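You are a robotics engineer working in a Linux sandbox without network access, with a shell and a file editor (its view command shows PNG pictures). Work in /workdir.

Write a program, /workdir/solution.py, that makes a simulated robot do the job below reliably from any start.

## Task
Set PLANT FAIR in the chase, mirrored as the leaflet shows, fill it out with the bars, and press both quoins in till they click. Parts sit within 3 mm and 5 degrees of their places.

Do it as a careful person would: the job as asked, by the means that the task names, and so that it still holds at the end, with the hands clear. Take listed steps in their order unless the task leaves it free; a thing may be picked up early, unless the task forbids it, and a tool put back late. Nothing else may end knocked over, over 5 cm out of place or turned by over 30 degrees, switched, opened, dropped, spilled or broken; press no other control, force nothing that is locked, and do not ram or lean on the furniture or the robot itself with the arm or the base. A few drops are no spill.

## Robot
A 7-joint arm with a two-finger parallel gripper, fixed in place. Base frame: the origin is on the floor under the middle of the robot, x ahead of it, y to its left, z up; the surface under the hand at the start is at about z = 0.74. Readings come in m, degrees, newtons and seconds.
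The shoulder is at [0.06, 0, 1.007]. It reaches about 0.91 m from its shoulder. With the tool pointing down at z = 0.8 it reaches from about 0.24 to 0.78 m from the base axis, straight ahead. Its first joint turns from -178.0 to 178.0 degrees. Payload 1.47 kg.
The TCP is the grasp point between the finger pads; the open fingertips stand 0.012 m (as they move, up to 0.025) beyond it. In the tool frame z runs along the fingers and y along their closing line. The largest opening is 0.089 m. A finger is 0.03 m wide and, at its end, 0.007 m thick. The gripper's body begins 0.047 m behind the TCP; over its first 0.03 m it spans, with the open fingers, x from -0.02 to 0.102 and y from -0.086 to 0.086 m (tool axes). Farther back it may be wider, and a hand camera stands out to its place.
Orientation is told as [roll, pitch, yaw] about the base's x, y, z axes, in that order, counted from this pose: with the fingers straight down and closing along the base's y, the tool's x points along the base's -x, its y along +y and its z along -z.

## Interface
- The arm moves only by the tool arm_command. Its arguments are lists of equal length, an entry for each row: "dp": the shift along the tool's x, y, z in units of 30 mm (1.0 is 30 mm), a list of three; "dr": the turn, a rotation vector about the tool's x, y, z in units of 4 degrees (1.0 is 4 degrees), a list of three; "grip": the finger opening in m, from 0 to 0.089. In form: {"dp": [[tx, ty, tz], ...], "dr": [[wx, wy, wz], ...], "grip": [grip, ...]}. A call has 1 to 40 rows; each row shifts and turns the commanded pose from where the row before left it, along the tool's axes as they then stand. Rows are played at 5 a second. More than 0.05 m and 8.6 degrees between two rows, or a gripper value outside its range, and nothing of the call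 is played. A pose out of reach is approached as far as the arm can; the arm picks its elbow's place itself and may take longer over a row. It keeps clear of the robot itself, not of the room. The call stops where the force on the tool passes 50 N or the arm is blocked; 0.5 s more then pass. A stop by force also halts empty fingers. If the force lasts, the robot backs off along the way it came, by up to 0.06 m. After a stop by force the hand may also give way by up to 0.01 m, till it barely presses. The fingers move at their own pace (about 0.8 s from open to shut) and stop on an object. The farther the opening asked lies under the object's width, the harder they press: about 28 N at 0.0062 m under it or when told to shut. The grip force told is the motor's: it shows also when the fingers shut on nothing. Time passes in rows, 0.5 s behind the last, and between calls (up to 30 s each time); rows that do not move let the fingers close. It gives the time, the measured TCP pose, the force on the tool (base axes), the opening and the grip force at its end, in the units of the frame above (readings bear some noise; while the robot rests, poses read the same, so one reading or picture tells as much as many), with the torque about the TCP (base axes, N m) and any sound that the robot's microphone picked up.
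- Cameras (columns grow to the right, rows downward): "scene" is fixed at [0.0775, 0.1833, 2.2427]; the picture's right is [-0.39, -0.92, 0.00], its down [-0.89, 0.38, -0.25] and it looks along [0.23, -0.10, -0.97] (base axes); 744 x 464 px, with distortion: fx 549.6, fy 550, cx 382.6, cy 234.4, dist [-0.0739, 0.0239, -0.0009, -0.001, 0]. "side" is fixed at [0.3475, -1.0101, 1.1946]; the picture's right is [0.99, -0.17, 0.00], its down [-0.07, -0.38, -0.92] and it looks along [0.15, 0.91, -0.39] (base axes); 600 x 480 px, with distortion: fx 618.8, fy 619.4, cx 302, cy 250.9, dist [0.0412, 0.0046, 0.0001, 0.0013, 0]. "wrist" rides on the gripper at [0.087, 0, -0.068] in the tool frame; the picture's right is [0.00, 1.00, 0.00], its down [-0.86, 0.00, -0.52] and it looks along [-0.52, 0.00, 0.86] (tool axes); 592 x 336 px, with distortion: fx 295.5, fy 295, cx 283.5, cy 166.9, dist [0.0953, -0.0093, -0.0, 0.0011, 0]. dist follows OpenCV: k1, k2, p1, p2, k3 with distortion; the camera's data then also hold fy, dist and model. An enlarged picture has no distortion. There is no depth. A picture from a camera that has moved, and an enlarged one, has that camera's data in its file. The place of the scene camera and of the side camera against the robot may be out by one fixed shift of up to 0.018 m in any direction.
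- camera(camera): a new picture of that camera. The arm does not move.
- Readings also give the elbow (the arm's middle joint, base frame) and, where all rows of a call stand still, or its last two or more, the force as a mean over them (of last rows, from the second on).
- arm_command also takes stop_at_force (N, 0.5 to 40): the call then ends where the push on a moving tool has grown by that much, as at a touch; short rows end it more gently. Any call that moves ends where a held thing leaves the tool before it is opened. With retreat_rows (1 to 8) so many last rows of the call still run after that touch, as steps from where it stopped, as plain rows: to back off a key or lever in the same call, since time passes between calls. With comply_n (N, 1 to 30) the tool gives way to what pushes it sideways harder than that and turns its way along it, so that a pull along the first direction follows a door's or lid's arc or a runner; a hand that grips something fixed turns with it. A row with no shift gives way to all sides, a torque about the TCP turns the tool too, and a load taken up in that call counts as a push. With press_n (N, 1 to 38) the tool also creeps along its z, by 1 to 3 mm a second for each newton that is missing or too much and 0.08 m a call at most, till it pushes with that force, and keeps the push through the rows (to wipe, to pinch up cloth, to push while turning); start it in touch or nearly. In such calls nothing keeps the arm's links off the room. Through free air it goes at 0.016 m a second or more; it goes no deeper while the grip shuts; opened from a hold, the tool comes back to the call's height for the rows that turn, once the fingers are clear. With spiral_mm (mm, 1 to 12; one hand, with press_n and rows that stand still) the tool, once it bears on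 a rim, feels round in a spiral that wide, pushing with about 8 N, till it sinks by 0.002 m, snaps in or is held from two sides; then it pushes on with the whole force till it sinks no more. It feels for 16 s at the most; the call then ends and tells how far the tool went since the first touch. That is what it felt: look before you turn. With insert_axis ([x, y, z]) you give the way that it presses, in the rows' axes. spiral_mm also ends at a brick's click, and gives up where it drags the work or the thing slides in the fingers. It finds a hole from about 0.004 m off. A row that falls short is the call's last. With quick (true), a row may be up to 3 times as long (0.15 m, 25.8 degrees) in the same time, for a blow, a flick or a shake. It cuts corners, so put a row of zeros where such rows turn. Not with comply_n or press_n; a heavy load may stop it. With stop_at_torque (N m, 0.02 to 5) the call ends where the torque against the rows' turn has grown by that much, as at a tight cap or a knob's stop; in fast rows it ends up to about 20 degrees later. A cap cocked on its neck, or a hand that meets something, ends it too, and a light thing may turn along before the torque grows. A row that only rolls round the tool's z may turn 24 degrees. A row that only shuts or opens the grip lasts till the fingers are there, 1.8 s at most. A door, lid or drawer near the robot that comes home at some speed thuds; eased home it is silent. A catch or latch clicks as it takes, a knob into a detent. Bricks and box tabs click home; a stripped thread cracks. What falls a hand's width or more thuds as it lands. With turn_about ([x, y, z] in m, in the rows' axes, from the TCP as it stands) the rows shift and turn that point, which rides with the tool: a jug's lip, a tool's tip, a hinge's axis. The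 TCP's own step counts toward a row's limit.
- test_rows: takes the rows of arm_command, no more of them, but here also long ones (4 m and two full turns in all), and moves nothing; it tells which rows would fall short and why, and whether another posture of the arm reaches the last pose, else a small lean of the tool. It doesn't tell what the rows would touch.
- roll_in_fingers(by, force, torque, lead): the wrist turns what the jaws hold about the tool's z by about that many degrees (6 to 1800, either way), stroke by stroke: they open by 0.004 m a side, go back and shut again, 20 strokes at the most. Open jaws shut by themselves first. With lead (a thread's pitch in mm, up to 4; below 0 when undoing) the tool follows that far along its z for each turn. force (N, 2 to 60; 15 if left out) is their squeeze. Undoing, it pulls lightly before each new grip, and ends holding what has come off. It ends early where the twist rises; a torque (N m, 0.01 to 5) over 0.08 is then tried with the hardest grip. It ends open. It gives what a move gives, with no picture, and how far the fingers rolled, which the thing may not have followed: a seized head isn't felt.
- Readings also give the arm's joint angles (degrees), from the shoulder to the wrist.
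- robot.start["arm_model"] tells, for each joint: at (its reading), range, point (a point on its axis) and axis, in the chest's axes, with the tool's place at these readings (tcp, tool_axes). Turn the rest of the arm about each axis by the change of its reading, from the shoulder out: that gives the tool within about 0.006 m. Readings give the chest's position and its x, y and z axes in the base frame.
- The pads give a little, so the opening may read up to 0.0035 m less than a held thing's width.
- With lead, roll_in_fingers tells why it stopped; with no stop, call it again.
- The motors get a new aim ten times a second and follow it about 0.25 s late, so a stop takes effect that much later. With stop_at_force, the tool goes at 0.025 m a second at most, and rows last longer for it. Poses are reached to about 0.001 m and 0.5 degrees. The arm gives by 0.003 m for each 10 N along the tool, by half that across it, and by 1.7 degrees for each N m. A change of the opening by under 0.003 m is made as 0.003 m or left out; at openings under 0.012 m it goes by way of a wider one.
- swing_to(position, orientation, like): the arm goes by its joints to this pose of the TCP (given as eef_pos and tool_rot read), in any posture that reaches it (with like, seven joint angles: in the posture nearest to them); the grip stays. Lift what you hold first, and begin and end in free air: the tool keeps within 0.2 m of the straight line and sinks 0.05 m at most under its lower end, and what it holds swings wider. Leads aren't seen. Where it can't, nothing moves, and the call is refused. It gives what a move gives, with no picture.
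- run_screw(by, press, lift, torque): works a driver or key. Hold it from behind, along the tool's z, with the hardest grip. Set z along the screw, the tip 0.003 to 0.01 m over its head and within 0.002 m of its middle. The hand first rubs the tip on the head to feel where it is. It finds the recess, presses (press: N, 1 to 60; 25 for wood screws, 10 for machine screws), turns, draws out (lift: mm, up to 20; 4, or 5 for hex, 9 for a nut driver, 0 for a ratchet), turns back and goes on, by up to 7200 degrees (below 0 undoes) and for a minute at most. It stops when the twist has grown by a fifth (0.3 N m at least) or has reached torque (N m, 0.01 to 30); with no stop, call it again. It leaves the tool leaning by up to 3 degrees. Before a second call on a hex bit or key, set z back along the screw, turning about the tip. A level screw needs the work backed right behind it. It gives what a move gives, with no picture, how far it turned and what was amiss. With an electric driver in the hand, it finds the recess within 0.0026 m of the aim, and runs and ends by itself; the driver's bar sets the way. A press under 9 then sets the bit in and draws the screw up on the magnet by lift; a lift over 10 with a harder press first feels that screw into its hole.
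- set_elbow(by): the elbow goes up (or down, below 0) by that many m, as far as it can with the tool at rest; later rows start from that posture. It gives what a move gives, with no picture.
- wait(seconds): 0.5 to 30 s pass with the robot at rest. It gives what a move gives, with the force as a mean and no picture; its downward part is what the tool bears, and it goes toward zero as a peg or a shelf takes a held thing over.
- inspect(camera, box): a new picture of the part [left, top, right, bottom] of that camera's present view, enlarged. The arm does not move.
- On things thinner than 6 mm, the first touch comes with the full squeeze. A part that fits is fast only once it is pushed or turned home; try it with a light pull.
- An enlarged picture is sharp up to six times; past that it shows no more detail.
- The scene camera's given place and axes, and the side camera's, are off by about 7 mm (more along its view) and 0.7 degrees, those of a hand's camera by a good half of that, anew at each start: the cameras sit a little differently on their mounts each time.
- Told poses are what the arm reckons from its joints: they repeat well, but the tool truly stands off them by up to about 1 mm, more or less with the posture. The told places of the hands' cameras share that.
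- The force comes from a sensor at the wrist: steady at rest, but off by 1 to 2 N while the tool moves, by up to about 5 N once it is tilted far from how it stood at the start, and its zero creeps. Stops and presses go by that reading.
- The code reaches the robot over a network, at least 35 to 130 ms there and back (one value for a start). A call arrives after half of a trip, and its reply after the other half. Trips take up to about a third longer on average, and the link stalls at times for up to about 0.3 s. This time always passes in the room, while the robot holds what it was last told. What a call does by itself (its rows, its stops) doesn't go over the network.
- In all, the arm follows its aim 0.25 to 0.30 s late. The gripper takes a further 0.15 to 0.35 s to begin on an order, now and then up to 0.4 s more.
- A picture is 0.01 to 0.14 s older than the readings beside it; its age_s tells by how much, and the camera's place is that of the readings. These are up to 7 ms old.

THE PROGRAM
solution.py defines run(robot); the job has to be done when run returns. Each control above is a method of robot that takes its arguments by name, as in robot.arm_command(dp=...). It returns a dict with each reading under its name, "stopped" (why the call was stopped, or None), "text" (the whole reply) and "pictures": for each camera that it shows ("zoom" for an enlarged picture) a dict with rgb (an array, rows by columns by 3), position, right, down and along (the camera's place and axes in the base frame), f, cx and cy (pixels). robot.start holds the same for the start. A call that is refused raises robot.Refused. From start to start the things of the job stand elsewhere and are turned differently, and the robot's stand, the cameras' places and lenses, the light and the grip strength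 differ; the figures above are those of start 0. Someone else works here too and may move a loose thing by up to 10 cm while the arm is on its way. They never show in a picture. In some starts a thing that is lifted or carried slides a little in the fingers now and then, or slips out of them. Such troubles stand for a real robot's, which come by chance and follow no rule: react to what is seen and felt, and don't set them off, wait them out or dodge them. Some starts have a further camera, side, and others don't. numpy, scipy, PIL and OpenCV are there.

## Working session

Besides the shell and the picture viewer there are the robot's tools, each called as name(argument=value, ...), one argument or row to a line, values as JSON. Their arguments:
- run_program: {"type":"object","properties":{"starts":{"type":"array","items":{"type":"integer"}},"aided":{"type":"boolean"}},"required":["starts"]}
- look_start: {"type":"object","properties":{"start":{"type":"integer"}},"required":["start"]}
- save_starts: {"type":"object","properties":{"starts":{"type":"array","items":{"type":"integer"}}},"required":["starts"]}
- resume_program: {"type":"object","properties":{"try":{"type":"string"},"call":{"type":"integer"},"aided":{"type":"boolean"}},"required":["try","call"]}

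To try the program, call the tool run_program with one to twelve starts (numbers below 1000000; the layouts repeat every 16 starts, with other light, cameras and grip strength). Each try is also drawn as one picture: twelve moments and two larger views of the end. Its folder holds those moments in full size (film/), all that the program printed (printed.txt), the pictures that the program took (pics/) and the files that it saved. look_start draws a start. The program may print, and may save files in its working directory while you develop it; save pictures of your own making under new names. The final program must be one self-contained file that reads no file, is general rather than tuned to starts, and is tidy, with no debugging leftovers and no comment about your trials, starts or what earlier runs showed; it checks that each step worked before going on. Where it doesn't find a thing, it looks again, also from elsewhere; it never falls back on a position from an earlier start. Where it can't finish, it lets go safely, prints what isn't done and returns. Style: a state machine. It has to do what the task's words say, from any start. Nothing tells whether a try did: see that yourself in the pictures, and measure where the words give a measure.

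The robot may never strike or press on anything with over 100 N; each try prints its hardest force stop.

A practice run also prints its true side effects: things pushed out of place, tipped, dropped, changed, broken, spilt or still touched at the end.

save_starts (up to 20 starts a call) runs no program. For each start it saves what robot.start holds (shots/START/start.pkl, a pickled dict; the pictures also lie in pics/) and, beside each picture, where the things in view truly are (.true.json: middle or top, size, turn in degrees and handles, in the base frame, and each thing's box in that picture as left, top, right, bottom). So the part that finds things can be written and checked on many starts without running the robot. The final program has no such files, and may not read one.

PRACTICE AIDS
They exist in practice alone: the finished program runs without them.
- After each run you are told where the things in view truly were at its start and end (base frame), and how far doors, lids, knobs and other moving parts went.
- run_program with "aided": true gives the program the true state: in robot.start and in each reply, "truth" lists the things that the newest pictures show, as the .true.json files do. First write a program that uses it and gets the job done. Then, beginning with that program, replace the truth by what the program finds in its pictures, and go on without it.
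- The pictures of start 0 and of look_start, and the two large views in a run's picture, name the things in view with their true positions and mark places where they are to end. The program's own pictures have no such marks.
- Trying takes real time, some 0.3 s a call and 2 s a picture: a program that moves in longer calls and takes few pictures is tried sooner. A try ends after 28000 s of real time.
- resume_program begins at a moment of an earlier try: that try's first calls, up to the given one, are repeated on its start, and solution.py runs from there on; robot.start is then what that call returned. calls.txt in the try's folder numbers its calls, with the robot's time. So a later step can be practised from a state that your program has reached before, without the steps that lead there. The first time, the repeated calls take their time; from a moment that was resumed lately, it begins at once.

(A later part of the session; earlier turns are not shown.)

```bash
cd /workdir && sed -n 780,1225p solution.py
```

```text
LENS = np.array([87.0, 0.0, -68.0])
FAR_BOX, HELD_BOX = [104, 0, 464, 204], [28, 0, 556, 300]       # ahead of the fingers; with them
SIGHT = 21.0        # the middle of FAR_BOX lies this far off the fingers' direction
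INNER = (380, 580)  # between these distances from the shoulder the hand can turn freely
HIGH = 950.0        # and at this height it is well over the parts
CARRY = 42.0        # a carried part's foot keeps this far over the table
DOWN = np.diag([1.0, -1.0, -1.0, 1.0])


class Setback(Exception):
    """A step hasn't worked, and the table has to be looked at again."""


def fingertips(opening):
    """How far the fingers reach beyond the TCP."""
    return np.interp(opening, (0, 12, 20, 30, 45, 60, 75, 89), (24.3, 25.3, 25.2, 25.0, 23.7, 21.2, 17.3, 12.3))


def hand(position, yaw, tilt=0.0):
    """The TCP's pose with the camera toward yaw, and the fingers leaning that way by tilt."""
    return flat(*position, yaw) @ frame(turn=(0, -tilt, 0)) @ DOWN


def raised(pose, by):
    return flat(0, 0, by) @ pose


def drawn_back(pose):
    """Back along the fingers, till they are over the parts."""
    return pose @ frame((0, 0, 32 / min(pose[2, 2], -0.7)))


def around_shoulder(radius, bearing, z):
    return SHOULDER * (1, 1, 0) + radius * heading(bearing) + z * UP


def to_polar(pose):
    """Radius, bearing and height of the TCP; the hand's twist against the arm; its lean outward and sideways."""
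    offset = pose[:2, 3] - SHOULDER[:2]
    local = flat(0, 0, 0, -angle_of(offset)) @ pose
    lean = np.degrees(np.arccos(np.clip(-local[2, 2], -1, 1))) * heading(angle_of(local[:2, 2]))
    twist = yaw_of(frame(turn=np.cross(UP, lean)) @ local)
    return np.array([np.linalg.norm(offset), angle_of(offset), pose[2, 3], twist, *lean[:2]])


def from_polar(radius, bearing, z, twist, outward, sideways):
    return (flat(*around_shoulder(radius, bearing, z), bearing) @ frame(turn=(sideways, -outward, 0))
            @ flat(0, 0, 0, twist) @ DOWN)


def reachable(pose, spare=4.0, inner=240):
    wrist = apply(pose, (0, 0, -WRIST_BACK)) - SHOULDER
    along = wrist @ pose[:3, 2]
    stretch = np.hypot(along, np.sqrt(wrist @ wrist - along ** 2) - WRIST_ASIDE)
    twist, lean = abs(to_polar(pose)[3]), np.linalg.norm(to_polar(pose)[4:])
    return stretch < ARM_LENGTH - spare and np.linalg.norm(wrist[:2]) > inner and twist < 165 - 0.7 * lean


def way(start, goal, pace, eased=True):
    """Poses from start to goal that go around the shoulder, at most pace apart."""
    a, b = to_polar(start), to_polar(goal)
    change = b - a
    length = np.linalg.norm(change[:3] * (1, np.radians(max(a[0], b[0])), 1))
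    turn = abs(change[1] + change[3]) + np.linalg.norm(change[4:]) + np.radians(abs(change[1])) * np.linalg.norm(b[4:])
    count = int(np.ceil(max(length / pace, turn / 8.2) * (1.25 if eased else 1)))
    shares = np.arange(1, count + 1) / max(count, 1)
    if eased:
        shares -= 0.25 * np.sin(2 * np.pi * shares) / (2 * np.pi)
    return [from_polar(*(a + share * change)) for share in shares]


def viewpoint(point, pose, distance):
    """The pose, turned like this one, from which the camera has this point in the middle of FAR_BOX."""
    sight = LENS + distance * np.array([-np.sin(np.radians(SIGHT)), 0, np.cos(np.radians(SIGHT))])
    return frame(point - apply(pose, sight)) @ pose


class Arm:
    def __init__(self, robot):
        self.robot = robot
        self.opening = OPEN
        self.mount = np.eye(4)
        self.note(robot.start)

    def note(self, reply):
        self.reply = reply
        self.pose = frame(1000 * np.array(reply['eef_pos']))
        self.pose[:3, :3] = Rotation.from_euler('xyz', reply['tool_rot'], degrees=True).as_matrix() * (-1, 1, -1)
        self.aim = self.pose
        self.width = 1000 * reply['gripper_width']

    def swing(self, pose):
        """Goes there by the joints, into the posture with the elbow up."""
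        angles = Rotation.from_matrix(pose[:3, :3] * (-1, 1, -1)).as_euler('xyz', degrees=True)
        _, bearing, _, twist, _, _ = to_polar(pose).tolist()
        try:
            self.note(self.robot.swing_to(position=(pose[:3, 3] / 1000).tolist(), orientation=angles.tolist(),
                                          like=[bearing, 0, 0, 110, 0, 55, -twist]))
        except self.robot.Refused:
            self.move(pose, rest=2)
        if self.reply['stopped']:
            raise Setback(self.reply['stopped'])

    def play(self, poses, rest=0, **options):
        """Goes through these poses, one for each row; tells whether it got to the last.

        The arm ends each move a little off its aim, so over short moves the aim is taken as a running mean.
        """
        poses = [self.aim] + poses
        steps = [inverse(a) @ b for a, b in zip(poses, poses[1:])] + [np.eye(4)] * rest
        for first in range(0, len(steps), 40):
            rows = steps[first:first + 40]
            self.note(self.robot.arm_command(dp=[(row[:3, 3] / 30).tolist() for row in rows],
                                             dr=[(turn_of(row) / 4).tolist() for row in rows],
                                             grip=[self.opening / 1000] * len(rows), **options))
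            if 'left the tool' in (self.reply['stopped'] or ''):
                raise Setback('a part has slipped out of the fingers')
            if self.reply['stopped'] or any('out of reach' in key for key in self.reply):
                return False
        miss = inverse(poses[-1]) @ self.pose
        if sum(np.linalg.norm(step[:3, 3]) for step in steps) < 60 and np.linalg.norm(miss[:3, 3]) < 2.5:
            self.aim = poses[-1] @ frame(0.4 * miss[:3, 3], 0.4 * turn_of(miss)) if len(poses) > 1 else poses[0]
        return True

    def move(self, *goals, pace=48, rest=0):
        """Goes through free air."""
        poses = [self.aim]
        for goal in goals:
            poses += way(poses[-1], goal, pace)
        if not self.play(poses[1:], rest):
            raise Setback(self.reply['stopped'] or 'a pose is out of reach')

    def travel(self, goal):
        """Takes the empty hand there; it turns and sweeps round only high up and well short of the leaflet."""
        start, end = (from_polar(np.clip(radius, *INNER), bearing, max(z, HIGH), twist, 0, 0)
                      for radius, bearing, z, twist, _, _ in map(to_polar, (self.pose, goal)))
        self.move(start)
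        self.swing(end)
        self.move(goal, rest=2)

    def feel(self, goal, force=4.0, pace=4.0, rest=0):
        """Goes slowly till it touches something; tells whether the way was free."""
        return self.play(way(self.aim, goal, pace, eased=False), rest, stop_at_force=force)

    def grip(self, opening):
        self.opening = float(np.clip(opening, 0, OPEN))
        self.play([], rest=5)

    def look(self, box=FAR_BOX):
        return View(self.robot.inspect(camera='wrist', box=box)['pictures']['zoom'], self.mount)


# ---------------------------------------------------------------------------------- planning

OVER_BARS, ON_TYPE = BAR_HIGH + 1.3, TYPE_HIGH - 0.3


@dataclass(eq=False)
class Slot:
    """A part's place in the chase, and how it gets there."""
    name: str
    place: np.ndarray       # in the chase's frame
    pack: tuple             # it is put this far to the head and the left of there, so that the last parts go in
    tips: float             # the fingertips' height over the part's foot in the grip
    floor: float            # the height over the bed that they keep, to clear the neighbours
    entry: tuple = (0, 0)   # the part is let down this far short of its goal,
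    sweep: tuple = (0, 0)   # after coming from this much farther off, over the bars, to square up the type,
    drop: tuple = (0, 0)    # and is let go this far short of its goal, to be pushed the rest of the way
    part: Part = None       # what sits there
    locked: bool = False
    tries: list = field(default_factory=list)       # what has been done toward it so far

    def goal(self, chase):
        return chase @ flat(*self.pack) @ self.place

    def holds(self, part, chase):
        """Whether this part sits here as it should; at first it also has to leave room for those to come."""
        place = chase @ self.place
        offset = (inverse(chase) @ part.pose - self.place)[:2, 3]
        roomy = offset.min() > -1.5 or 'quoin' in self.name or 'nudge' in self.tries
        return (part.shape.upright is None and roomy and np.linalg.norm(offset) < 2.3 and abs(part.turn_to(place)) < 3.5
                and part.top() < place[2, 3] + part.shape.extent[1, 2] + 2.8)

    def seen_in(self, views):
        """Follows its part in these views of the chase; tells whether they show it there, level on the bed."""
        tops = self.part.shape.from_above()
        for shift, turn in ((1, 1.5), (3, 5)):
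            pose, score = fit_edges(views, tops, self.part.pose, leeway(tops, shift, turn, level=True))
            tilted = fit_edges(views, tops, pose, leeway(tops, 2, 3, level=False))[1]
            if agreement(views, tops, pose) > 0.68 and score > tilted - 0.16:
                self.part.pose = pose
                return True
        return False

    def done(self):
        return self.part is not None and (self.locked or 'quoin' not in self.name)


def forme():
    """The places in the leaflet's order."""
    def row(x, names):
        edges = 67 - np.cumsum([0] + [TYPE_WIDTHS[name] for name in names])
        return [Slot(name, flat(x, y), (0.9, 0.7), 12, OVER_BARS, (-2, -2))
                for name, y in zip(names, (edges[1:] + edges[:-1]) / 2)]
    return [Slot('long metal bar', flat(57, 0, 0, 90), (0.85, 0), 3, 0, (-19, 0), drop=(-19, 0)),
            Slot('short metal bar', flat(-12.5, 79.5), (-0.2, 0.8), 3, 0, (0, -19), drop=(0, -19)),
            *row(23.5, 'TNALP'),
            Slot('reglet', flat(-4, -4, 0, 90), (0.9, 0.6), 3, 0, (-19, -2), drop=(-19, 0)),
            *row(-31.5, ['flower', *'RIAF', 'flower']),
            Slot('long wooden bar', flat(-61, -4, 0, 90), (0.6, 0.7), 9.5, ON_TYPE, (0, -2), (-2.5, 0)),
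            Slot('short wooden bar', flat(-12.5, -83.5), (0.2, 0.1), 9.5, ON_TYPE, (0, 0), (0, -2.5)),
            Slot('long quoin', flat(-78.3, 0, 0, 90), (0, 0), 7, OVER_BARS),
            Slot('short quoin', flat(0, -100.8), (0, 0), 7, OVER_BARS)]


@dataclass(eq=False)
class Grasp:
    purpose: str            # 'set', 'fetch', 'turn' or, with shut fingers on the part's top, 'nudge' or 'drag'
    part: Part
    hold: np.ndarray        # the TCP's pose in the part's frame
    width: float
    opening: float = 0.0
    shut: np.ndarray = None     # for a fetch: the hold once the fingers have squared the part up
    start: np.ndarray = None    # for a turn: the TCP's pose where it begins,
    end: np.ndarray = None      # and for a turn, a nudge or a drag where it ends

    def pose(self):
        return self.part.pose @ self.hold


@functools.lru_cache
def hand_points(opening):
    """Points on the underside of the fingers, the gripper and the wrist, in the tool's frame."""
    tip = fingertips(opening)
    points = [(x, side * (opening / 2 + share * thick), tip - back) for x in np.linspace(-15, 15, 7)
              for side in (-1, 1) for thick, back in FINGER_BACK for share in (0, 0.5, 1)]
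    points += itertools.product(np.linspace(-20, 102, 11), np.linspace(-1, 1, 11) * (59 + 0.3 * opening), (-47, -77))
    points += [55 * heading(angle) + z * UP for angle in range(0, 360, 45) for z in (-100, -160, -220)]
    return np.array(points)


def on_floor(pose, width, floor):
    """This pose, raised or lowered till the lowest corner of the fingers is at this height."""
    tips = corners((-FINGER_WIDE / 2, -width / 2, fingertips(width)), (FINGER_WIDE / 2, width / 2, fingertips(width)))
    return raised(pose, floor - apply(pose, tips)[:, 2].min())


def pinch(point, yaw, tilt, width, at):
    """The pose that has this point at[0] along the pads and at[1] up from the fingertips."""
    return hand(point, yaw, tilt) @ frame((-at[0], 0, at[1] - fingertips(width)))


def usable(pose):
    """Whether the arm reaches a grasp, the way to it, and the way up."""
    return all(map(reachable, (pose, drawn_back(pose), raised(pose, CARRY))))


class Planner:
    """Chooses grasps and free spots for a slot's part from the heights of all else on the table."""

    def __init__(self, heights, table, slot, chase):
        self.heights = cv2.dilate(heights, np.ones((4, 4)))
        self.table, self.slot, self.chase, self.place = table, slot, chase, chase @ slot.place

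    def plan(self, part):
        """What to do next with this part; what has just been tried three times is passed over."""
        ways = (self.nudge, self.next_grasp, self.grasp_to_fetch, self.grasp_by_top, self.drag)
        grasps = filter(None, (plan(part) for plan in ways))
        return next((grasp for grasp in grasps if self.slot.tries[-3:] != 3 * [grasp.purpose]), None)

    def clear(self, pose, opening):
        points = apply(pose, hand_points(opening))
        return np.all(points[:, 2] - self.table > under(self.heights, points) + 1.8)

    def has_room(self, part, margin):
        return not under(self.heights, part.area(margin)).any()

    def feasible(self, grasp):
        """Whether the hand gets to this grasp and can shut; sets the opening to come with."""
        pose = grasp.pose()
        if not (self.clear(pose, grasp.width) and usable(pose)):
            return False
        for opening in np.minimum(grasp.width + np.array([12, 9, 6, 18, 26, 36, 48, 62]), OPEN):
            if all(self.clear(each, opening) and not grasp.part.covers(apply(each, hand_points(opening)), 2).any()
                   for each in (pose @ frame((0, 0, -back)) for back in (0, 12, 25, 50))) and all(
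                    self.clear(pose, between) for between in np.arange(grasp.width, opening, 10)):
                grasp.opening = opening
                return True
        return False

    def next_grasp(self, part):
        if not part.level():
            return None
        if part.shape.upright is None:
            return self.grasp_to_set(part)
        return self.grasp_to_turn(part) if part.shape.size[0] < 80 else self.grasp_to_roll(part)

    def grasp_to_set(self, part):
        """An upright grasp with which the part can go straight to its place."""
        shape, grasps = part.shape, []
        for side in (0, 180):
            if shape.name in GLYPHS:    # along the block, the fingers short of its left neighbour
                width, yaw, point = shape.size[0], side + 90, (0, min(0, (shape.size[1] - FINGER_WIDE) / 2 - 1.5), 0)
            else:                       # across the bar, with one end in the camera's view
                width, yaw, point = shape.size[1], side, max(0, shape.size[0] / 2 - 76) * heading(side)
            hold = on_floor(hand(point, yaw), width, self.slot.tips)
            if usable(self.place @ hold):
                grasps += [Grasp('set', Part(shape, part.pose @ flat(0, 0, 0, turn)), hold, width)
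                           for turn in ((0, 180) if shape.two_way else (0,))]

        def twisting(grasp):
            here, there = to_polar(grasp.pose())[3], to_polar(self.place @ grasp.hold)[3]
            return abs(here - there) + abs(here)
        return next(filter(self.feasible, sorted(grasps, key=twisting)), None)

    def grasp_to_fetch(self, part):
        """Any grasp that lifts the part, the straighter and the deeper the better."""
        middle, size, options = part.shape.extent.mean(axis=0), np.ptp(part.shape.extent, axis=0), []
        top, most = part.shape.size[2], (20 if size[0] < 80 else 60) * self.has_room(part, 0)
        skews, tilts = range(-most, most + 1, 10), (0, 12, 22, 30, 38, 45, 52, 58)
        shares, depths = (0, -0.12, 0.12, -0.25, 0.25, -0.38, 0.38), (top - 3, top / 2, 5.5)
        heavy = part.shape.colour == 'metal'
        for across, side, skew, tilt in itertools.product((0, 1), (0, 180), skews, tilts):
            yaw = side + 90 * (1 - across)
            lean = np.degrees(np.arccos(np.clip(-(part.pose @ hand(middle, yaw + skew, tilt))[2, 2], -1, 1)))
            for share, depth in itertools.product(shares, depths):
                if size[across] < 55 and lean < 60 and (abs(share) < 0.3 or size[1 - across] > 100):
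                    cost = (lean + tilt) / 60 + abs(skew) / 10 + abs(share) * (20 if heavy else 8)
                    options.append((cost + 8 * (1 - depth / top) ** 2, across, yaw, skew, tilt, share, top - depth))
        for _, across, yaw, skew, tilt, share, tips in sorted(options):
            point, width = middle + share * size * (across, 1 - across, 0), size[across]
            hold, shut = (on_floor(pinch(point, yaw + turn, tilt, width, (-min(tilt / 5, 6), 6)), width, tips)
                          for turn in (skew, 0))
            grasp = Grasp('fetch', part, hold, width, shut=shut)
            if self.feasible(grasp):
                return grasp
        return None

    def grasp_by_top(self, part):
        """A grasp by the little that stands out of a tight place: the fingers go down till they touch its rim."""
        size = part.shape.size
        for share, across, side in itertools.product((0, -0.12, 0.12, -0.25, 0.25), (0, 1), (0, 180)):
            point = part.shape.middle + share * size * (across, 1 - across, 0)
            hold = on_floor(hand(point, side + 90 * (1 - across)), size[across], size[2] - 1.2)
            grasp = Grasp('fetch', part, hold, size[across])
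            if size[across] < 55 and self.feasible(grasp):
                return replace(grasp, hold=raised(hold, -5))
        return None

    def grasp_to_turn(self, part):
        """A grasp by the ends that rolls a toppled block or quoin most of the way back onto its foot."""
        shape = part.shape
        axis = shape.upright / 90
        width = abs(shape.size @ axis)
        grasps = []
        for yaw in (angle_of(axis) + 90, angle_of(axis) - 90):
            tilts = (-20, 52) if np.cross(heading(yaw), UP) @ axis > 0 else (52, -20)
            holds = [on_floor(pinch(shape.middle, yaw, tilt, width, (-7, 2)), width, 1.9) for tilt in tilts]
            sunk = Part(shape, holds[1] @ inverse(holds[0])).bottom()
            end = raised(part.pose @ holds[1], max(0, -sunk))
            if usable(end) and self.clear(end, OPEN):
                grasps.append(Grasp('turn', part, holds[0], width, start=part.pose @ holds[0], end=end))
        return next(filter(self.feasible, grasps), None) if self.has_room(part, 15) else None

    def grasp_to_roll(self, part):
        """A grasp across a bar that lies on its side, to roll it over till it is past its balance.

        The reglet has to go so far that the lower finger needs room under it; a corner of the chase gives that.
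        """
        _, width, high = part.shape.size
        roll, options = np.degrees(np.arctan2(width, high)) + 10, []
        if high > width and self.has_room(part, 25):
            toward = (SHOULDER - part.middle()) * (1, 1, 0)
            options = [(on_floor(hand((0, 0, 0), side), width, high - 8), part.pose, toward) for side in (0, 180)]
        elif high < width:
            for (yaw, across, along), corner, end, side in itertools.product(
                    ((180, HEAD, SIDE), (90, SIDE, HEAD), (-90, SIDE, HEAD)), (-1, 1), (-1, 1), (0, 180)):
                wall = self.chase @ flat(0, 0, WALL_HIGH, yaw)
                x, y = across + WALL / 2 - 3 - width / 2, corner * (along + WALL - 15)
                rest = wall @ flat(x, y, 0, 90 * corner * end)
                options.append((on_floor(hand((36 * end, 0, 0), side), width, 3), rest, wall[:3, 0]))
        grasps = []
        for hold, rest, toward in options:
            sense = np.sign(rest[:3, 1] @ toward)
            edge = frame((0, sense * width / 2, 0))
            rolled = rest @ edge @ frame(turn=(-sense * roll, 0, 0)) @ inverse(edge) @ hold
            if usable(rest @ hold) and reachable(rolled, 15, inner=215) and self.clear(rolled, width + 12):
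                grasps.append(Grasp('turn', part, hold, width, start=rest @ hold, end=raised(rolled, -2)))
        return next(filter(self.feasible, sorted(grasps, key=lambda grasp: abs(to_polar(grasp.end)[3]))), None)

    def touch(self, purpose, part, shift, turn=0):
        """Where the shut fingers can press on the part and give it this shift and turn."""
        part = Part(part.shape, flat(*part.middle()[:2], part.top(), yaw_of(part.pose)))
        goal = flat(*shift[:2]) @ part.pose @ flat(0, 0, 0, turn)
        outward = to_polar(part.pose)[1] - yaw_of(part.pose)
        holds = [hand((0, aside, 0), yaw) for yaw in (0, 180, 90, 270) for aside in (0, -1, 1, -2.5, 2.5, -4, 4)]
        holds += [pinch((0, 0, 0), outward + twist, tilt, 0, (-FINGER_WIDE / 2, 0))
                  for tilt in (20, 35, 50, 60) for twist in (0, -20, 20, -40, 40) if purpose == 'drag']
        for hold in (on_floor(hold, 0, 0) for hold in holds):
            if all(usable(pose) and self.clear(raised(pose, 1.5), 0) for pose in (part.pose @ hold, goal @ hold)):
                return Grasp(purpose, part, hold, 0, end=goal @ hold)
        return None

    def nudge(self, part):
        """Slides a part that stands on the bed near its place into it; the fingers go a little farther than it does."""
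        goal = self.slot.goal(self.chase)
        if (part.shape.upright is None and part.top() < goal[2, 3] + part.shape.extent[1, 2] + 2.8
                and part.distance(goal[:, 3]) < 30 and abs(part.turn_to(goal)) < 50):
            shift = (goal - part.pose)[:3, 3]
            return self.touch('nudge', part, shift + 1.5 * heading(angle_of(shift)), part.turn_to(goal))
        return None

    def drag(self, part):
        """Slides the part to where the fingers have the most room around it, and nearer if it lies far off."""
        def blocked(shift, margin):
            return np.mean(under(self.heights, part.area(margin) + shift) > part.bottom() - self.table + 3)

        def cost(shift):
            return blocked(shift, 14) + np.linalg.norm(shift) / 2000 + max(part.distance(SHOULDER - shift), 700) / 300
        shifts = [shift for angle in range(0, 360, 15) for shift in itertools.takewhile(
            lambda shift: blocked(shift, -3) < blocked(0, -3) + 0.01, np.arange(4, 61, 4)[:, None] * heading(angle))]
        return next(filter(None, (self.touch('drag', part, shift) for shift in sorted(shifts, key=cost)[:20])), None)

    def spot(self, pose, shape, held, width):
        """Where the hand, now at this pose, can set the held part level on the table for its next grasp."""
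        here = pose @ held
        twist = yaw_of(here) - to_polar(here)[1]

        def detour(option):
            return np.linalg.norm(around_shoulder(*option[:2], here[2, 3]) - here[:3, 3]) + 2 * abs(option[2])
        options = sorted(itertools.product(range(400, 641, 20), range(-60, 61, 3), range(-90, 91, 30)), key=detour)
        for choosy, margin in ((True, 32), (True, 20), (False, 20), (False, 8)):
            for radius, bearing, turn in options:
                part = Part(shape, flat(*around_shoulder(radius, bearing, self.table), twist + bearing + turn))
                spot = part.pose @ inverse(held)
                if (self.has_room(part, margin) and reachable(spot, 30) and self.clear(raised(spot, 3), width + 14)
                        and (not choosy or self.next_grasp(part))):
                    return spot
        return None


# ------------------------------------------------------------------------------------ the job

TABLE = 740.0           # roughly; the fingers feel for the true height
RETRIES = 0.8 * np.array([(0, 0), (-1, -1), (1, 1), (-1, 1), (1, -1),
                          (-2, 0), (0, -2), (2, 0), (0, 2), (-2, -2), (2, -2), (-2, 2), (2, 2)])
```

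```bash
cd /workdir && sed -n 1225,1662p solution.py
```

```text
                          (-2, 0), (0, -2), (2, 0), (0, 2), (-2, -2), (2, -2), (-2, 2), (2, 2)])
LOOK = 310.0            # from the camera to a part that it looks at


class Job:
    """The state machine: each state does one step, checks it, and returns the next state."""

    def __init__(self, robot):
        self.arm = Arm(robot)
        self.slots = forme()
        self.table, self.grey, self.chase, self.fixtures = TABLE, None, None, None
        self.views = []         # of the whole table, from before the camera's seat was known
        self.parts = []         # what lies about
        self.leads = []         # where the wanted part may be
        self.reference = None   # views of the chase from when all in it was last in order
        self.slot = self.part = self.located = self.grasp = self.planner = None
        self.held = self.gripped = None     # the held part's pose in the tool's frame, and how it looked when gripped
        self.surveys = self.setbacks = 0

    def run(self, state):
        while state:
            try:
                state = state()
            except (Setback, self.arm.robot.Refused, ValueError, cv2.error) as trouble:
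                print('Setback:', trouble)
                self.setbacks += 1
                state = None if state == self.finish else self.recover if self.setbacks < 40 else self.finish
        missing = [slot.name for slot in self.slots if not slot.done()]
        print('Not done: ' + ', '.join(missing) if missing else 'The forme is set and both quoins have clicked.')

    def known(self):
        return self.parts + [slot.part for slot in self.slots if slot.part]

    def heights(self, without=None):
        return relief(self.fixtures, [part for part in self.known() if part is not without], self.table)

    # -- looking

    def over(self, point, height=430, roll=0, twist=0):
        """The pose from which the camera looks down at this point, as steeply as the arm's reach allows."""
        radius, bearing = to_polar(frame(point))[:2]
        radius = np.clip(radius, 300, 830)
        slant = np.arctan2(radius - np.clip(radius, 420, 690), height)
        turned = hand((0, 0, 0), 0, SIGHT + np.degrees(slant))
        turned = flat(0, 0, 0, bearing + twist) @ frame(turn=(roll, 0, 0)) @ turned
        return viewpoint(around_shoulder(radius, bearing, self.table), turned, height / np.cos(slant))

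    def views_from(self, poses):
        views = []
        for pose in poses:
            go = self.arm.swing if views else self.arm.travel
            go(pose)
            views.append(self.arm.look())
        return views

    def both_sides(self, point, height, roll=18, twist=0):
        return self.views_from([self.over(point, height, side * roll, twist) for side in (-1, 1)])

    def chase_views(self, height=430):
        """Two views of the chase, each placed by how it shows the frame."""
        twist = yaw_of(self.chase) - to_polar(self.chase)[1]
        views = self.both_sides(apply(self.chase, (-15, 0, 0)), height, twist=twist)
        for view in views:
            seen = fit_edges([view], CHASE, self.chase, (0.7, 0.7, 0.5, 0.15, 0.15, 0.15))[0]
            view.pose = self.chase @ inverse(seen) @ view.pose
        return views

    def survey(self):
        """Views of the whole table, each time from a little elsewhere."""
        shift = (0, 9, -9)[self.surveys % 3]
        self.surveys += 1
        stations = ((360, 0), (360, 42), (590, 50), (800, 42), (800, 14), (590, 17),
                    (590, -17), (800, -14), (800, -42), (590, -50), (360, -42))
        points = [around_shoulder(radius, bearing + shift, 0) for radius, bearing in stations]
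        return self.views_from([self.over(point) for point in points])

    def take_stock(self, views):
        survey = Survey(views, self.table, self.grey)
        parts = survey.find_parts(self.chase)
        self.fixtures, oddments = survey.fixtures(self.chase, parts)
        self.parts = parts + oddments
        self.leads = [self.chase[:3, 3]] + [odd.middle() for odd in oddments if 280 < odd.distance(SHOULDER) < 900]

    def seek(self, point):
        """The state that looks for the wanted part near this point."""
        self.parts = [part for part in self.parts if part is not self.part]
        self.part, self.leads = None, [point]
        return self.relocate

    def found(self, part):
        """The state that deals with a part that has just been seen."""
        self.parts = [other for other in self.parts if not part.covers(other.pose[None, :3, 3] + 5 * UP, 0)[0]]
        self.parts.append(part)
        self.located = part
        return self.choose

    def placed(self):
        """The state that makes sure of a part that should now be in its place."""
        self.slot.part = Part(self.part.shape, self.slot.goal(self.chase))
        return self.check

    def look_at_held(self):
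        """Measures how far the part has slid in the fingers; tells whether it was seen there."""
        arm = self.arm
        views, expected = [arm.look(HELD_BOX)], arm.pose @ self.held
        across = np.abs(self.held[1, :3]) > 0.7
        fits = [fit_edges(views, self.gripped, expected, spread) for spread in (
            (0.3, 0.3, 0.3, 0, 0, 0), (0.3, 0.3, 4, 0, 0, 0), np.r_[np.where(across, 0.3, 4), np.where(across, 4, 0)])]
        best = np.argmax([score - doubt for (_, score), doubt in zip(fits, (0, 0.08, 0.2))])
        pose, score = fits[best]
        if best:
            self.held = inverse(arm.pose) @ pose
        return score > 0.45

    # -- states

    def begin(self):
        self.arm.swing(self.over(around_shoulder(420, 0, TABLE)))
        return self.find_chase

    def find_chase(self):
        self.views = self.survey()
        survey = Survey(self.views, self.table)
        self.grey, self.chase = survey.grey, survey.find_chase()
        if self.chase is not None:
            return self.calibrate
        return self.find_chase if self.surveys < 3 else self.finish

    def calibrate(self):
        """Measures the chase and the camera's seat on the hand, by touch and from several sides."""
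        arm, middle, yaw = self.arm, self.chase[:3, 3], yaw_of(self.chase)
        far, near = [], []
        stations = ((-130, 0, 28, 420), (130, 0, 28, 420), (-20, 90, 0, 320), (20, -90, 0, 320))
        for aside, twist, tilt, distance in stations:
            arm.swing(viewpoint(apply(self.chase, (0, aside, 0)), hand(middle, yaw + twist, tilt), distance))
            far.append(arm.look(HELD_BOX))
        arm.opening = 0.0
        arm.move(on_floor(hand(middle, yaw - 90), 0, middle[2] + 35))
        touched = not arm.feel(raised(arm.pose, -28)) or not arm.feel(raised(arm.pose, -20), 3, 0.8)
        middle = np.append(middle[:2], arm.pose[2, 3] - fingertips(0))
        arm.move(raised(arm.pose, 40))
        for twist in (-90, 0, 90):
            arm.move(on_floor(hand(middle + 15 * heading(yaw + twist), yaw + twist), 0, middle[2] + 40), rest=2)
            near.append(arm.look(HELD_BOX))
        arm.opening = OPEN
        chase = flat(*middle, yaw)
        for views, spread in ((far, (7, 7, 5, 0.5, 0.5, 2)), (far + near, (1, 1, 0.7, 0.2, 0.2, 0.3))):
            found = resect(views, chase, spread)
            if not (touched and found):
                return self.find_chase if self.surveys < 3 else self.finish
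            arm.mount, chase = found
            for view in far + near + self.views:
                view.pose = view.told @ arm.mount
        self.chase, self.table = chase, middle[2] - BED_HIGH
        self.take_stock(self.views)
        return self.check

    def search(self):
        """Looks over the whole table again."""
        self.slot.tries.append('search')
        self.take_stock(self.survey())
        return self.choose

    def relocate(self):
        """Finds out how the wanted part lies, after it has fallen, been put aside or been moved."""
        slot, near = self.slot, np.append(self.leads.pop()[:2], self.table)
        colour, known = SHAPES[slot.name].colour, self.known() + [Part(CHASE, self.chase)]

        def look(views, references):
            cues = []
            for view, earlier in zip(views, references):
                new = additions(view, known, colour, self.grey)
                if earlier:
                    new |= changes(view, earlier, self.chase)
                cues.append(likelihood(view, new, colour, self.grey))
            part = locate(views, cues, slot.name, near, self.heights())
            taken = part and any(other.part.covers(part.middle()[None], -3)[0] for other in self.slots if other.part)
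            return None if taken else part
        by_chase = np.all(np.abs(apply(inverse(self.chase), near)[:2]) < (110, 140))
        part = (by_chase and look(self.chase_views(), self.reference)
                or look(self.both_sides(near, 340, (18, 25, 12)[(self.surveys - 1) % 3]), (None, None)))
        if not part:
            return self.relocate if self.leads else self.search
        if slot.holds(part, self.chase):
            slot.part = part
            return self.check
        return self.found(part)

    def choose(self):
        """Takes the next place to be filled, a part for it and what to do with that."""
        self.slot = slot = next((slot for slot in self.slots if not slot.done()), None)
        located, self.located = self.located, None
        if slot is None or len(slot.tries) >= 24 or slot.tries.count('search') >= 6:
            return self.finish
        if slot.part:
            slot.tries.append('lock')
            return self.lock
        for part in sorted((part for part in self.parts if part.shape.name == slot.name),
                           key=lambda part: (part is not located, part.distance(SHOULDER))):
            self.part, self.planner = part, Planner(self.heights(part), self.table, slot, self.chase)
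            self.grasp = self.planner.plan(part)
            if self.grasp:
                slot.tries.append(self.grasp.purpose)
                return self.reach if part is located else self.approach
        return self.relocate if self.leads and not located else self.search

    def approach(self):
        """Looks at the part from over its grasp."""
        arm, part = self.arm, self.part
        pose = viewpoint(part.middle(), self.grasp.pose(), LOOK)
        arm.opening = OPEN
        view, = self.views_from([pose if reachable(pose, 15) else self.over(part.middle(), LOOK)])
        shapes = [part.shape] if part.shape.name in GLYPHS else RESTING[part.shape.name]
        seen = identify(view, shapes, part.pose, (1.5, 1.5, 0, 0, 0, 1.5), self.grey)
        same = seen.shape is part.shape and abs(part.turn_to(seen.pose)) < 10
        if not same or agreement([view], seen.shape, seen.pose) < 0.55:
            return self.seek(part.middle())
        self.slot.tries.pop()
        return self.found(Part(part.shape, seen.pose))

    def reach(self):
        """Takes the hand to its grasp."""
        arm, grasp = self.arm, self.grasp
        pose = grasp.pose()
        arm.opening = grasp.opening
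        if angle_between(arm.pose, pose) > 15:
            arm.travel(drawn_back(pose))
        else:
            arm.move(drawn_back(pose), rest=2)
        if grasp.width == 0:
            return self.drag
        if not arm.feel(pose, rest=2):
            arm.move(arm.pose @ frame((0, 0, fingertips(grasp.opening) - fingertips(grasp.width))), rest=2)
            if np.linalg.norm(arm.pose[:3, 3] - pose[:3, 3]) > 6:
                print(f'The fingers met something on the way to the {self.slot.name}.')
                arm.move(drawn_back(arm.pose), pace=15)
                return self.search
        return self.pick

    def drag(self):
        """Presses the fingertips on the part and slides it along."""
        arm, grasp = self.arm, self.grasp
        if not arm.feel(raised(grasp.pose(), -16), 2, 3):
            arm.play([], rest=6, press_n=4.5, insert_axis=(-arm.pose[2, :3]).tolist())
            arm.feel(raised(grasp.end, arm.aim[2, 3] - grasp.end[2, 3]), 8, 3, rest=1)
        point = (arm.pose @ inverse(grasp.hold))[:3, 3]
        arm.move(drawn_back(arm.pose), pace=15)
        arm.opening = OPEN
        if grasp.purpose == 'drag':
            return self.seek(point)
        self.parts.remove(self.part)
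        return self.placed()

    def pick(self):
        """Shuts the fingers and checks what they hold."""
        arm, grasp, shape = self.arm, self.grasp, self.part.shape
        arm.grip(0)
        widest = np.ptp(apply(inverse(grasp.hold), corners(*shape.extent))[:, 1])
        if not grasp.width - 5 < arm.width < widest + 3:
            raise Setback(f'the fingers missed the {shape.name}')
        squared = grasp.shut is not None and arm.width < grasp.width + 1.5
        held = inverse(grasp.shut if squared else grasp.hold)
        if grasp.purpose == 'set':
            expected = flat(*(arm.pose @ held)[:2, 3], self.part.pose[2, 3], yaw_of(arm.pose @ held))
            view, across = arm.look(HELD_BOX), np.abs(held[1, :2]) > 0.7
            seen = fit_edges([view], shape, expected, (*np.where(across, 0.3, 1.5), 0, 0, 0, 0))[0]
            if agreement([view], shape.from_above(), seen, np.flatnonzero(across)) > 0.55:
                held, self.gripped = inverse(arm.pose) @ seen, as_seen(view, shape, seen)
            else:
                grasp.purpose = 'fetch'
        self.held = held
        self.parts.remove(self.part)
        return {'set': self.carry, 'fetch': self.set_aside, 'turn': self.turn_over}[grasp.purpose]

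    def bring(self, goal):
        """Carries the held part to over this pose, turning it well away from the leaflet."""
        arm = self.arm
        ends = [raised(pose, self.table + CARRY - Part(self.part.shape, pose @ self.held).bottom())
                for pose in (arm.pose, goal)]
        inner = [from_polar(np.clip(polar[0], *INNER), *polar[1:]) for polar in map(to_polar, ends)]
        arm.move(ends[0], pace=15)
        arm.move(*inner, ends[1], pace=30, rest=2)
        self.check_grip()

    def holding(self):
        return self.held is not None and self.arm.width > self.grasp.width - 5

    def check_grip(self):
        if not self.holding():
            raise Setback(f'the {self.slot.name} is no longer in the fingers')

    def let_go(self, extra):
        """Opens the fingers and draws them back; returns where the part was."""
        arm = self.arm
        point, self.held = (arm.pose @ self.held)[:3, 3], None
        arm.grip(arm.width + extra)
        arm.move(drawn_back(arm.pose), pace=15)
        arm.opening = OPEN
        return point

    def set_aside(self):
        """Puts the held part on a free spot within easy reach."""
        arm = self.arm
        for _ in range(2):
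            spot = self.planner.spot(arm.pose, self.part.shape, self.held, arm.width)
            if spot is None:
                return self.finish
            self.bring(spot)
            if arm.feel(raised(spot, 4), 3):
                arm.feel(raised(spot, 0.3), 3, 1)
            if arm.pose[2, 3] < spot[2, 3] + 9:
                break
            paint(self.planner.heights, Part(self.part.shape, spot @ self.held).footprint(20), TYPE_HIGH)
        return self.seek(self.let_go(14))

    def turn_over(self):
        """Rolls the held part over till it falls onto its next side when it is let go."""
        arm, grasp = self.arm, self.grasp
        if np.linalg.norm(grasp.start[:3, 3] - arm.pose[:3, 3]) > 10:
            self.bring(grasp.start)
        arm.move(raised(grasp.start, 25), raised(grasp.end, 25), raised(grasp.end, 10), pace=15)
        self.check_grip()
        arm.feel(grasp.end, 2, 1.5)
        return self.seek(self.let_go(12))

    def goal(self, offset, foot):
        """The TCP's pose that holds the part this far beside its goal and this high over the bed."""
        return self.slot.goal(self.chase @ flat(*offset, foot)) @ inverse(self.held)

    def carry(self):
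        """Brings the part over its place and looks how it sits in the fingers."""
        self.bring(self.goal(self.slot.entry, 0))
        return self.insert if self.look_at_held() else self.set_aside

    def insert(self):
        """Lets the part down, trying a little to each side if it catches, and lets go of it."""
        arm, slot = self.arm, self.slot
        level = self.goal(slot.entry, 0)
        foot = max(0.4, (on_floor(level, arm.width, self.chase[2, 3] + slot.floor) - level)[2, 3])
        for shift in RETRIES:
            entry = shift + slot.entry
            arm.move(self.goal(entry + slot.sweep, 26), rest=2)
            if any(slot.sweep) and arm.feel(self.goal(entry + slot.sweep, BAR_HIGH + 1.7), 3, 2.5, rest=2):
                arm.feel(self.goal(entry, BAR_HIGH + 1.7), 5, 1, rest=2)
            arm.feel(self.goal(entry, foot), 2.5, 1 if any(slot.sweep) else 2.5, rest=2)
            reached = (arm.pose @ self.held - self.chase)[2, 3]
            if reached < max(foot + 1.7, 8):
                break
        else:
            return self.set_aside
        if slot.entry != slot.drop:
            arm.feel(self.goal(slot.drop, max(foot, reached)), 5, 1, rest=2)
        self.let_go(5)
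        return self.push if any(slot.drop) else self.placed()

    def push(self):
        """Pushes the part home with the sides of both fingers."""
        arm, slot = self.arm, self.slot
        length = np.linalg.norm(slot.drop)
        shape, direction = self.part.shape, -np.append(slot.drop, 0) / length
        back = abs(shape.size @ (direction @ slot.place[:3, :3])) / 2 + FINGER_WIDE / 2
        yaw = yaw_of(self.chase) + angle_of(direction)
        arm.opening = 45.0

        def behind(gap, height):
            point = slot.goal(self.chase)[:3, 3] - (back + gap) * heading(yaw)
            return on_floor(hand(point, yaw), arm.opening, point[2] + height)
        arm.move(behind(length + 5, 35), rest=3)
        if arm.feel(behind(length + 5, 3)) and arm.feel(behind(3, 3), 5, 3):
            arm.feel(behind(0, 3), 4, 0.7, rest=2)
        away = frame(-3 * heading(yaw)) @ arm.pose
        arm.move(away, raised(away, 35), pace=15)
        arm.opening = OPEN
        return self.placed()

    def check(self):
        """Looks whether all that has been set sits in its place."""
        views = self.chase_views()
        for slot in self.slots:
            if slot.part is None:
                continue
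            seen = slot.seen_in(views) or slot.seen_in(self.chase_views(330))
            if not (seen and slot.holds(slot.part, self.chase)):
                self.slot, part, slot.part, slot.locked = slot, slot.part, None, False
                slot.tries.append('check')
                if len(slot.tries) >= 24:
                    return self.finish
                return self.found(part) if seen else self.seek(part.middle())
        self.reference = views
        return self.choose

    def lock(self):
        """Presses the quoin down, harder each time, till it clicks."""
        arm, slot = self.arm, self.slot
        bed = self.chase[2, 3]
        arm.opening = 0.0
        arm.travel(on_floor(hand(slot.part.middle(), yaw_of(self.chase @ slot.place)), 0, bed + 36))
        arm.feel(raised(arm.pose, -22), 3, 1.5)
        for force in (16, 28, 38):
            arm.play([], rest=10, press_n=force)
            if arm.reply.get('heard'):
                break
        else:
            arm.feel(raised(arm.aim, -4), 7, 0.5)
        slot.locked = bool(arm.reply.get('heard')) or arm.pose[2, 3] - fingertips(0) < bed + QUOIN_HIGH + 0.5
        arm.move(raised(arm.pose, 40), pace=15)
        arm.opening = OPEN
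        return self.check

    def recover(self):
        """Gets the hand free after a setback and finds out how things stand."""
        arm = self.arm
        arm.grip(arm.opening)
        if self.holding():
            return self.set_aside
        lost, self.held = self.held, None
        point = (arm.pose @ lost)[:3, 3] if lost is not None else self.part and self.part.middle()
        if arm.opening == 0 and self.grasp:
            arm.grip(self.grasp.opening)
        arm.play(way(arm.pose, drawn_back(arm.pose), 15))
        arm.opening = OPEN
        if self.reference is None:
            return self.find_chase
        return self.check if self.slot is None or self.slot.part else self.seek(point) if self.part else self.search

    def finish(self):
        """Sets down what is still held and takes the hand away."""
        arm = self.arm
        if self.holding():
            arm.feel(raised(arm.pose, -CARRY - 20), 3)
            self.let_go(10)
        arm.opening = OPEN
        arm.travel(self.over(around_shoulder(420, 0, 0)))


def run(robot):
    job = Job(robot)
    job.run(job.begin)
```

```bash
cd /workdir && md5sum solution.py && cp solution.py dev/solution_031.py && rm -rf src_031 && cp -r src src_031
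```

```text
948da76b4f0baa0e6bc8ffb62829b941  solution.py
```

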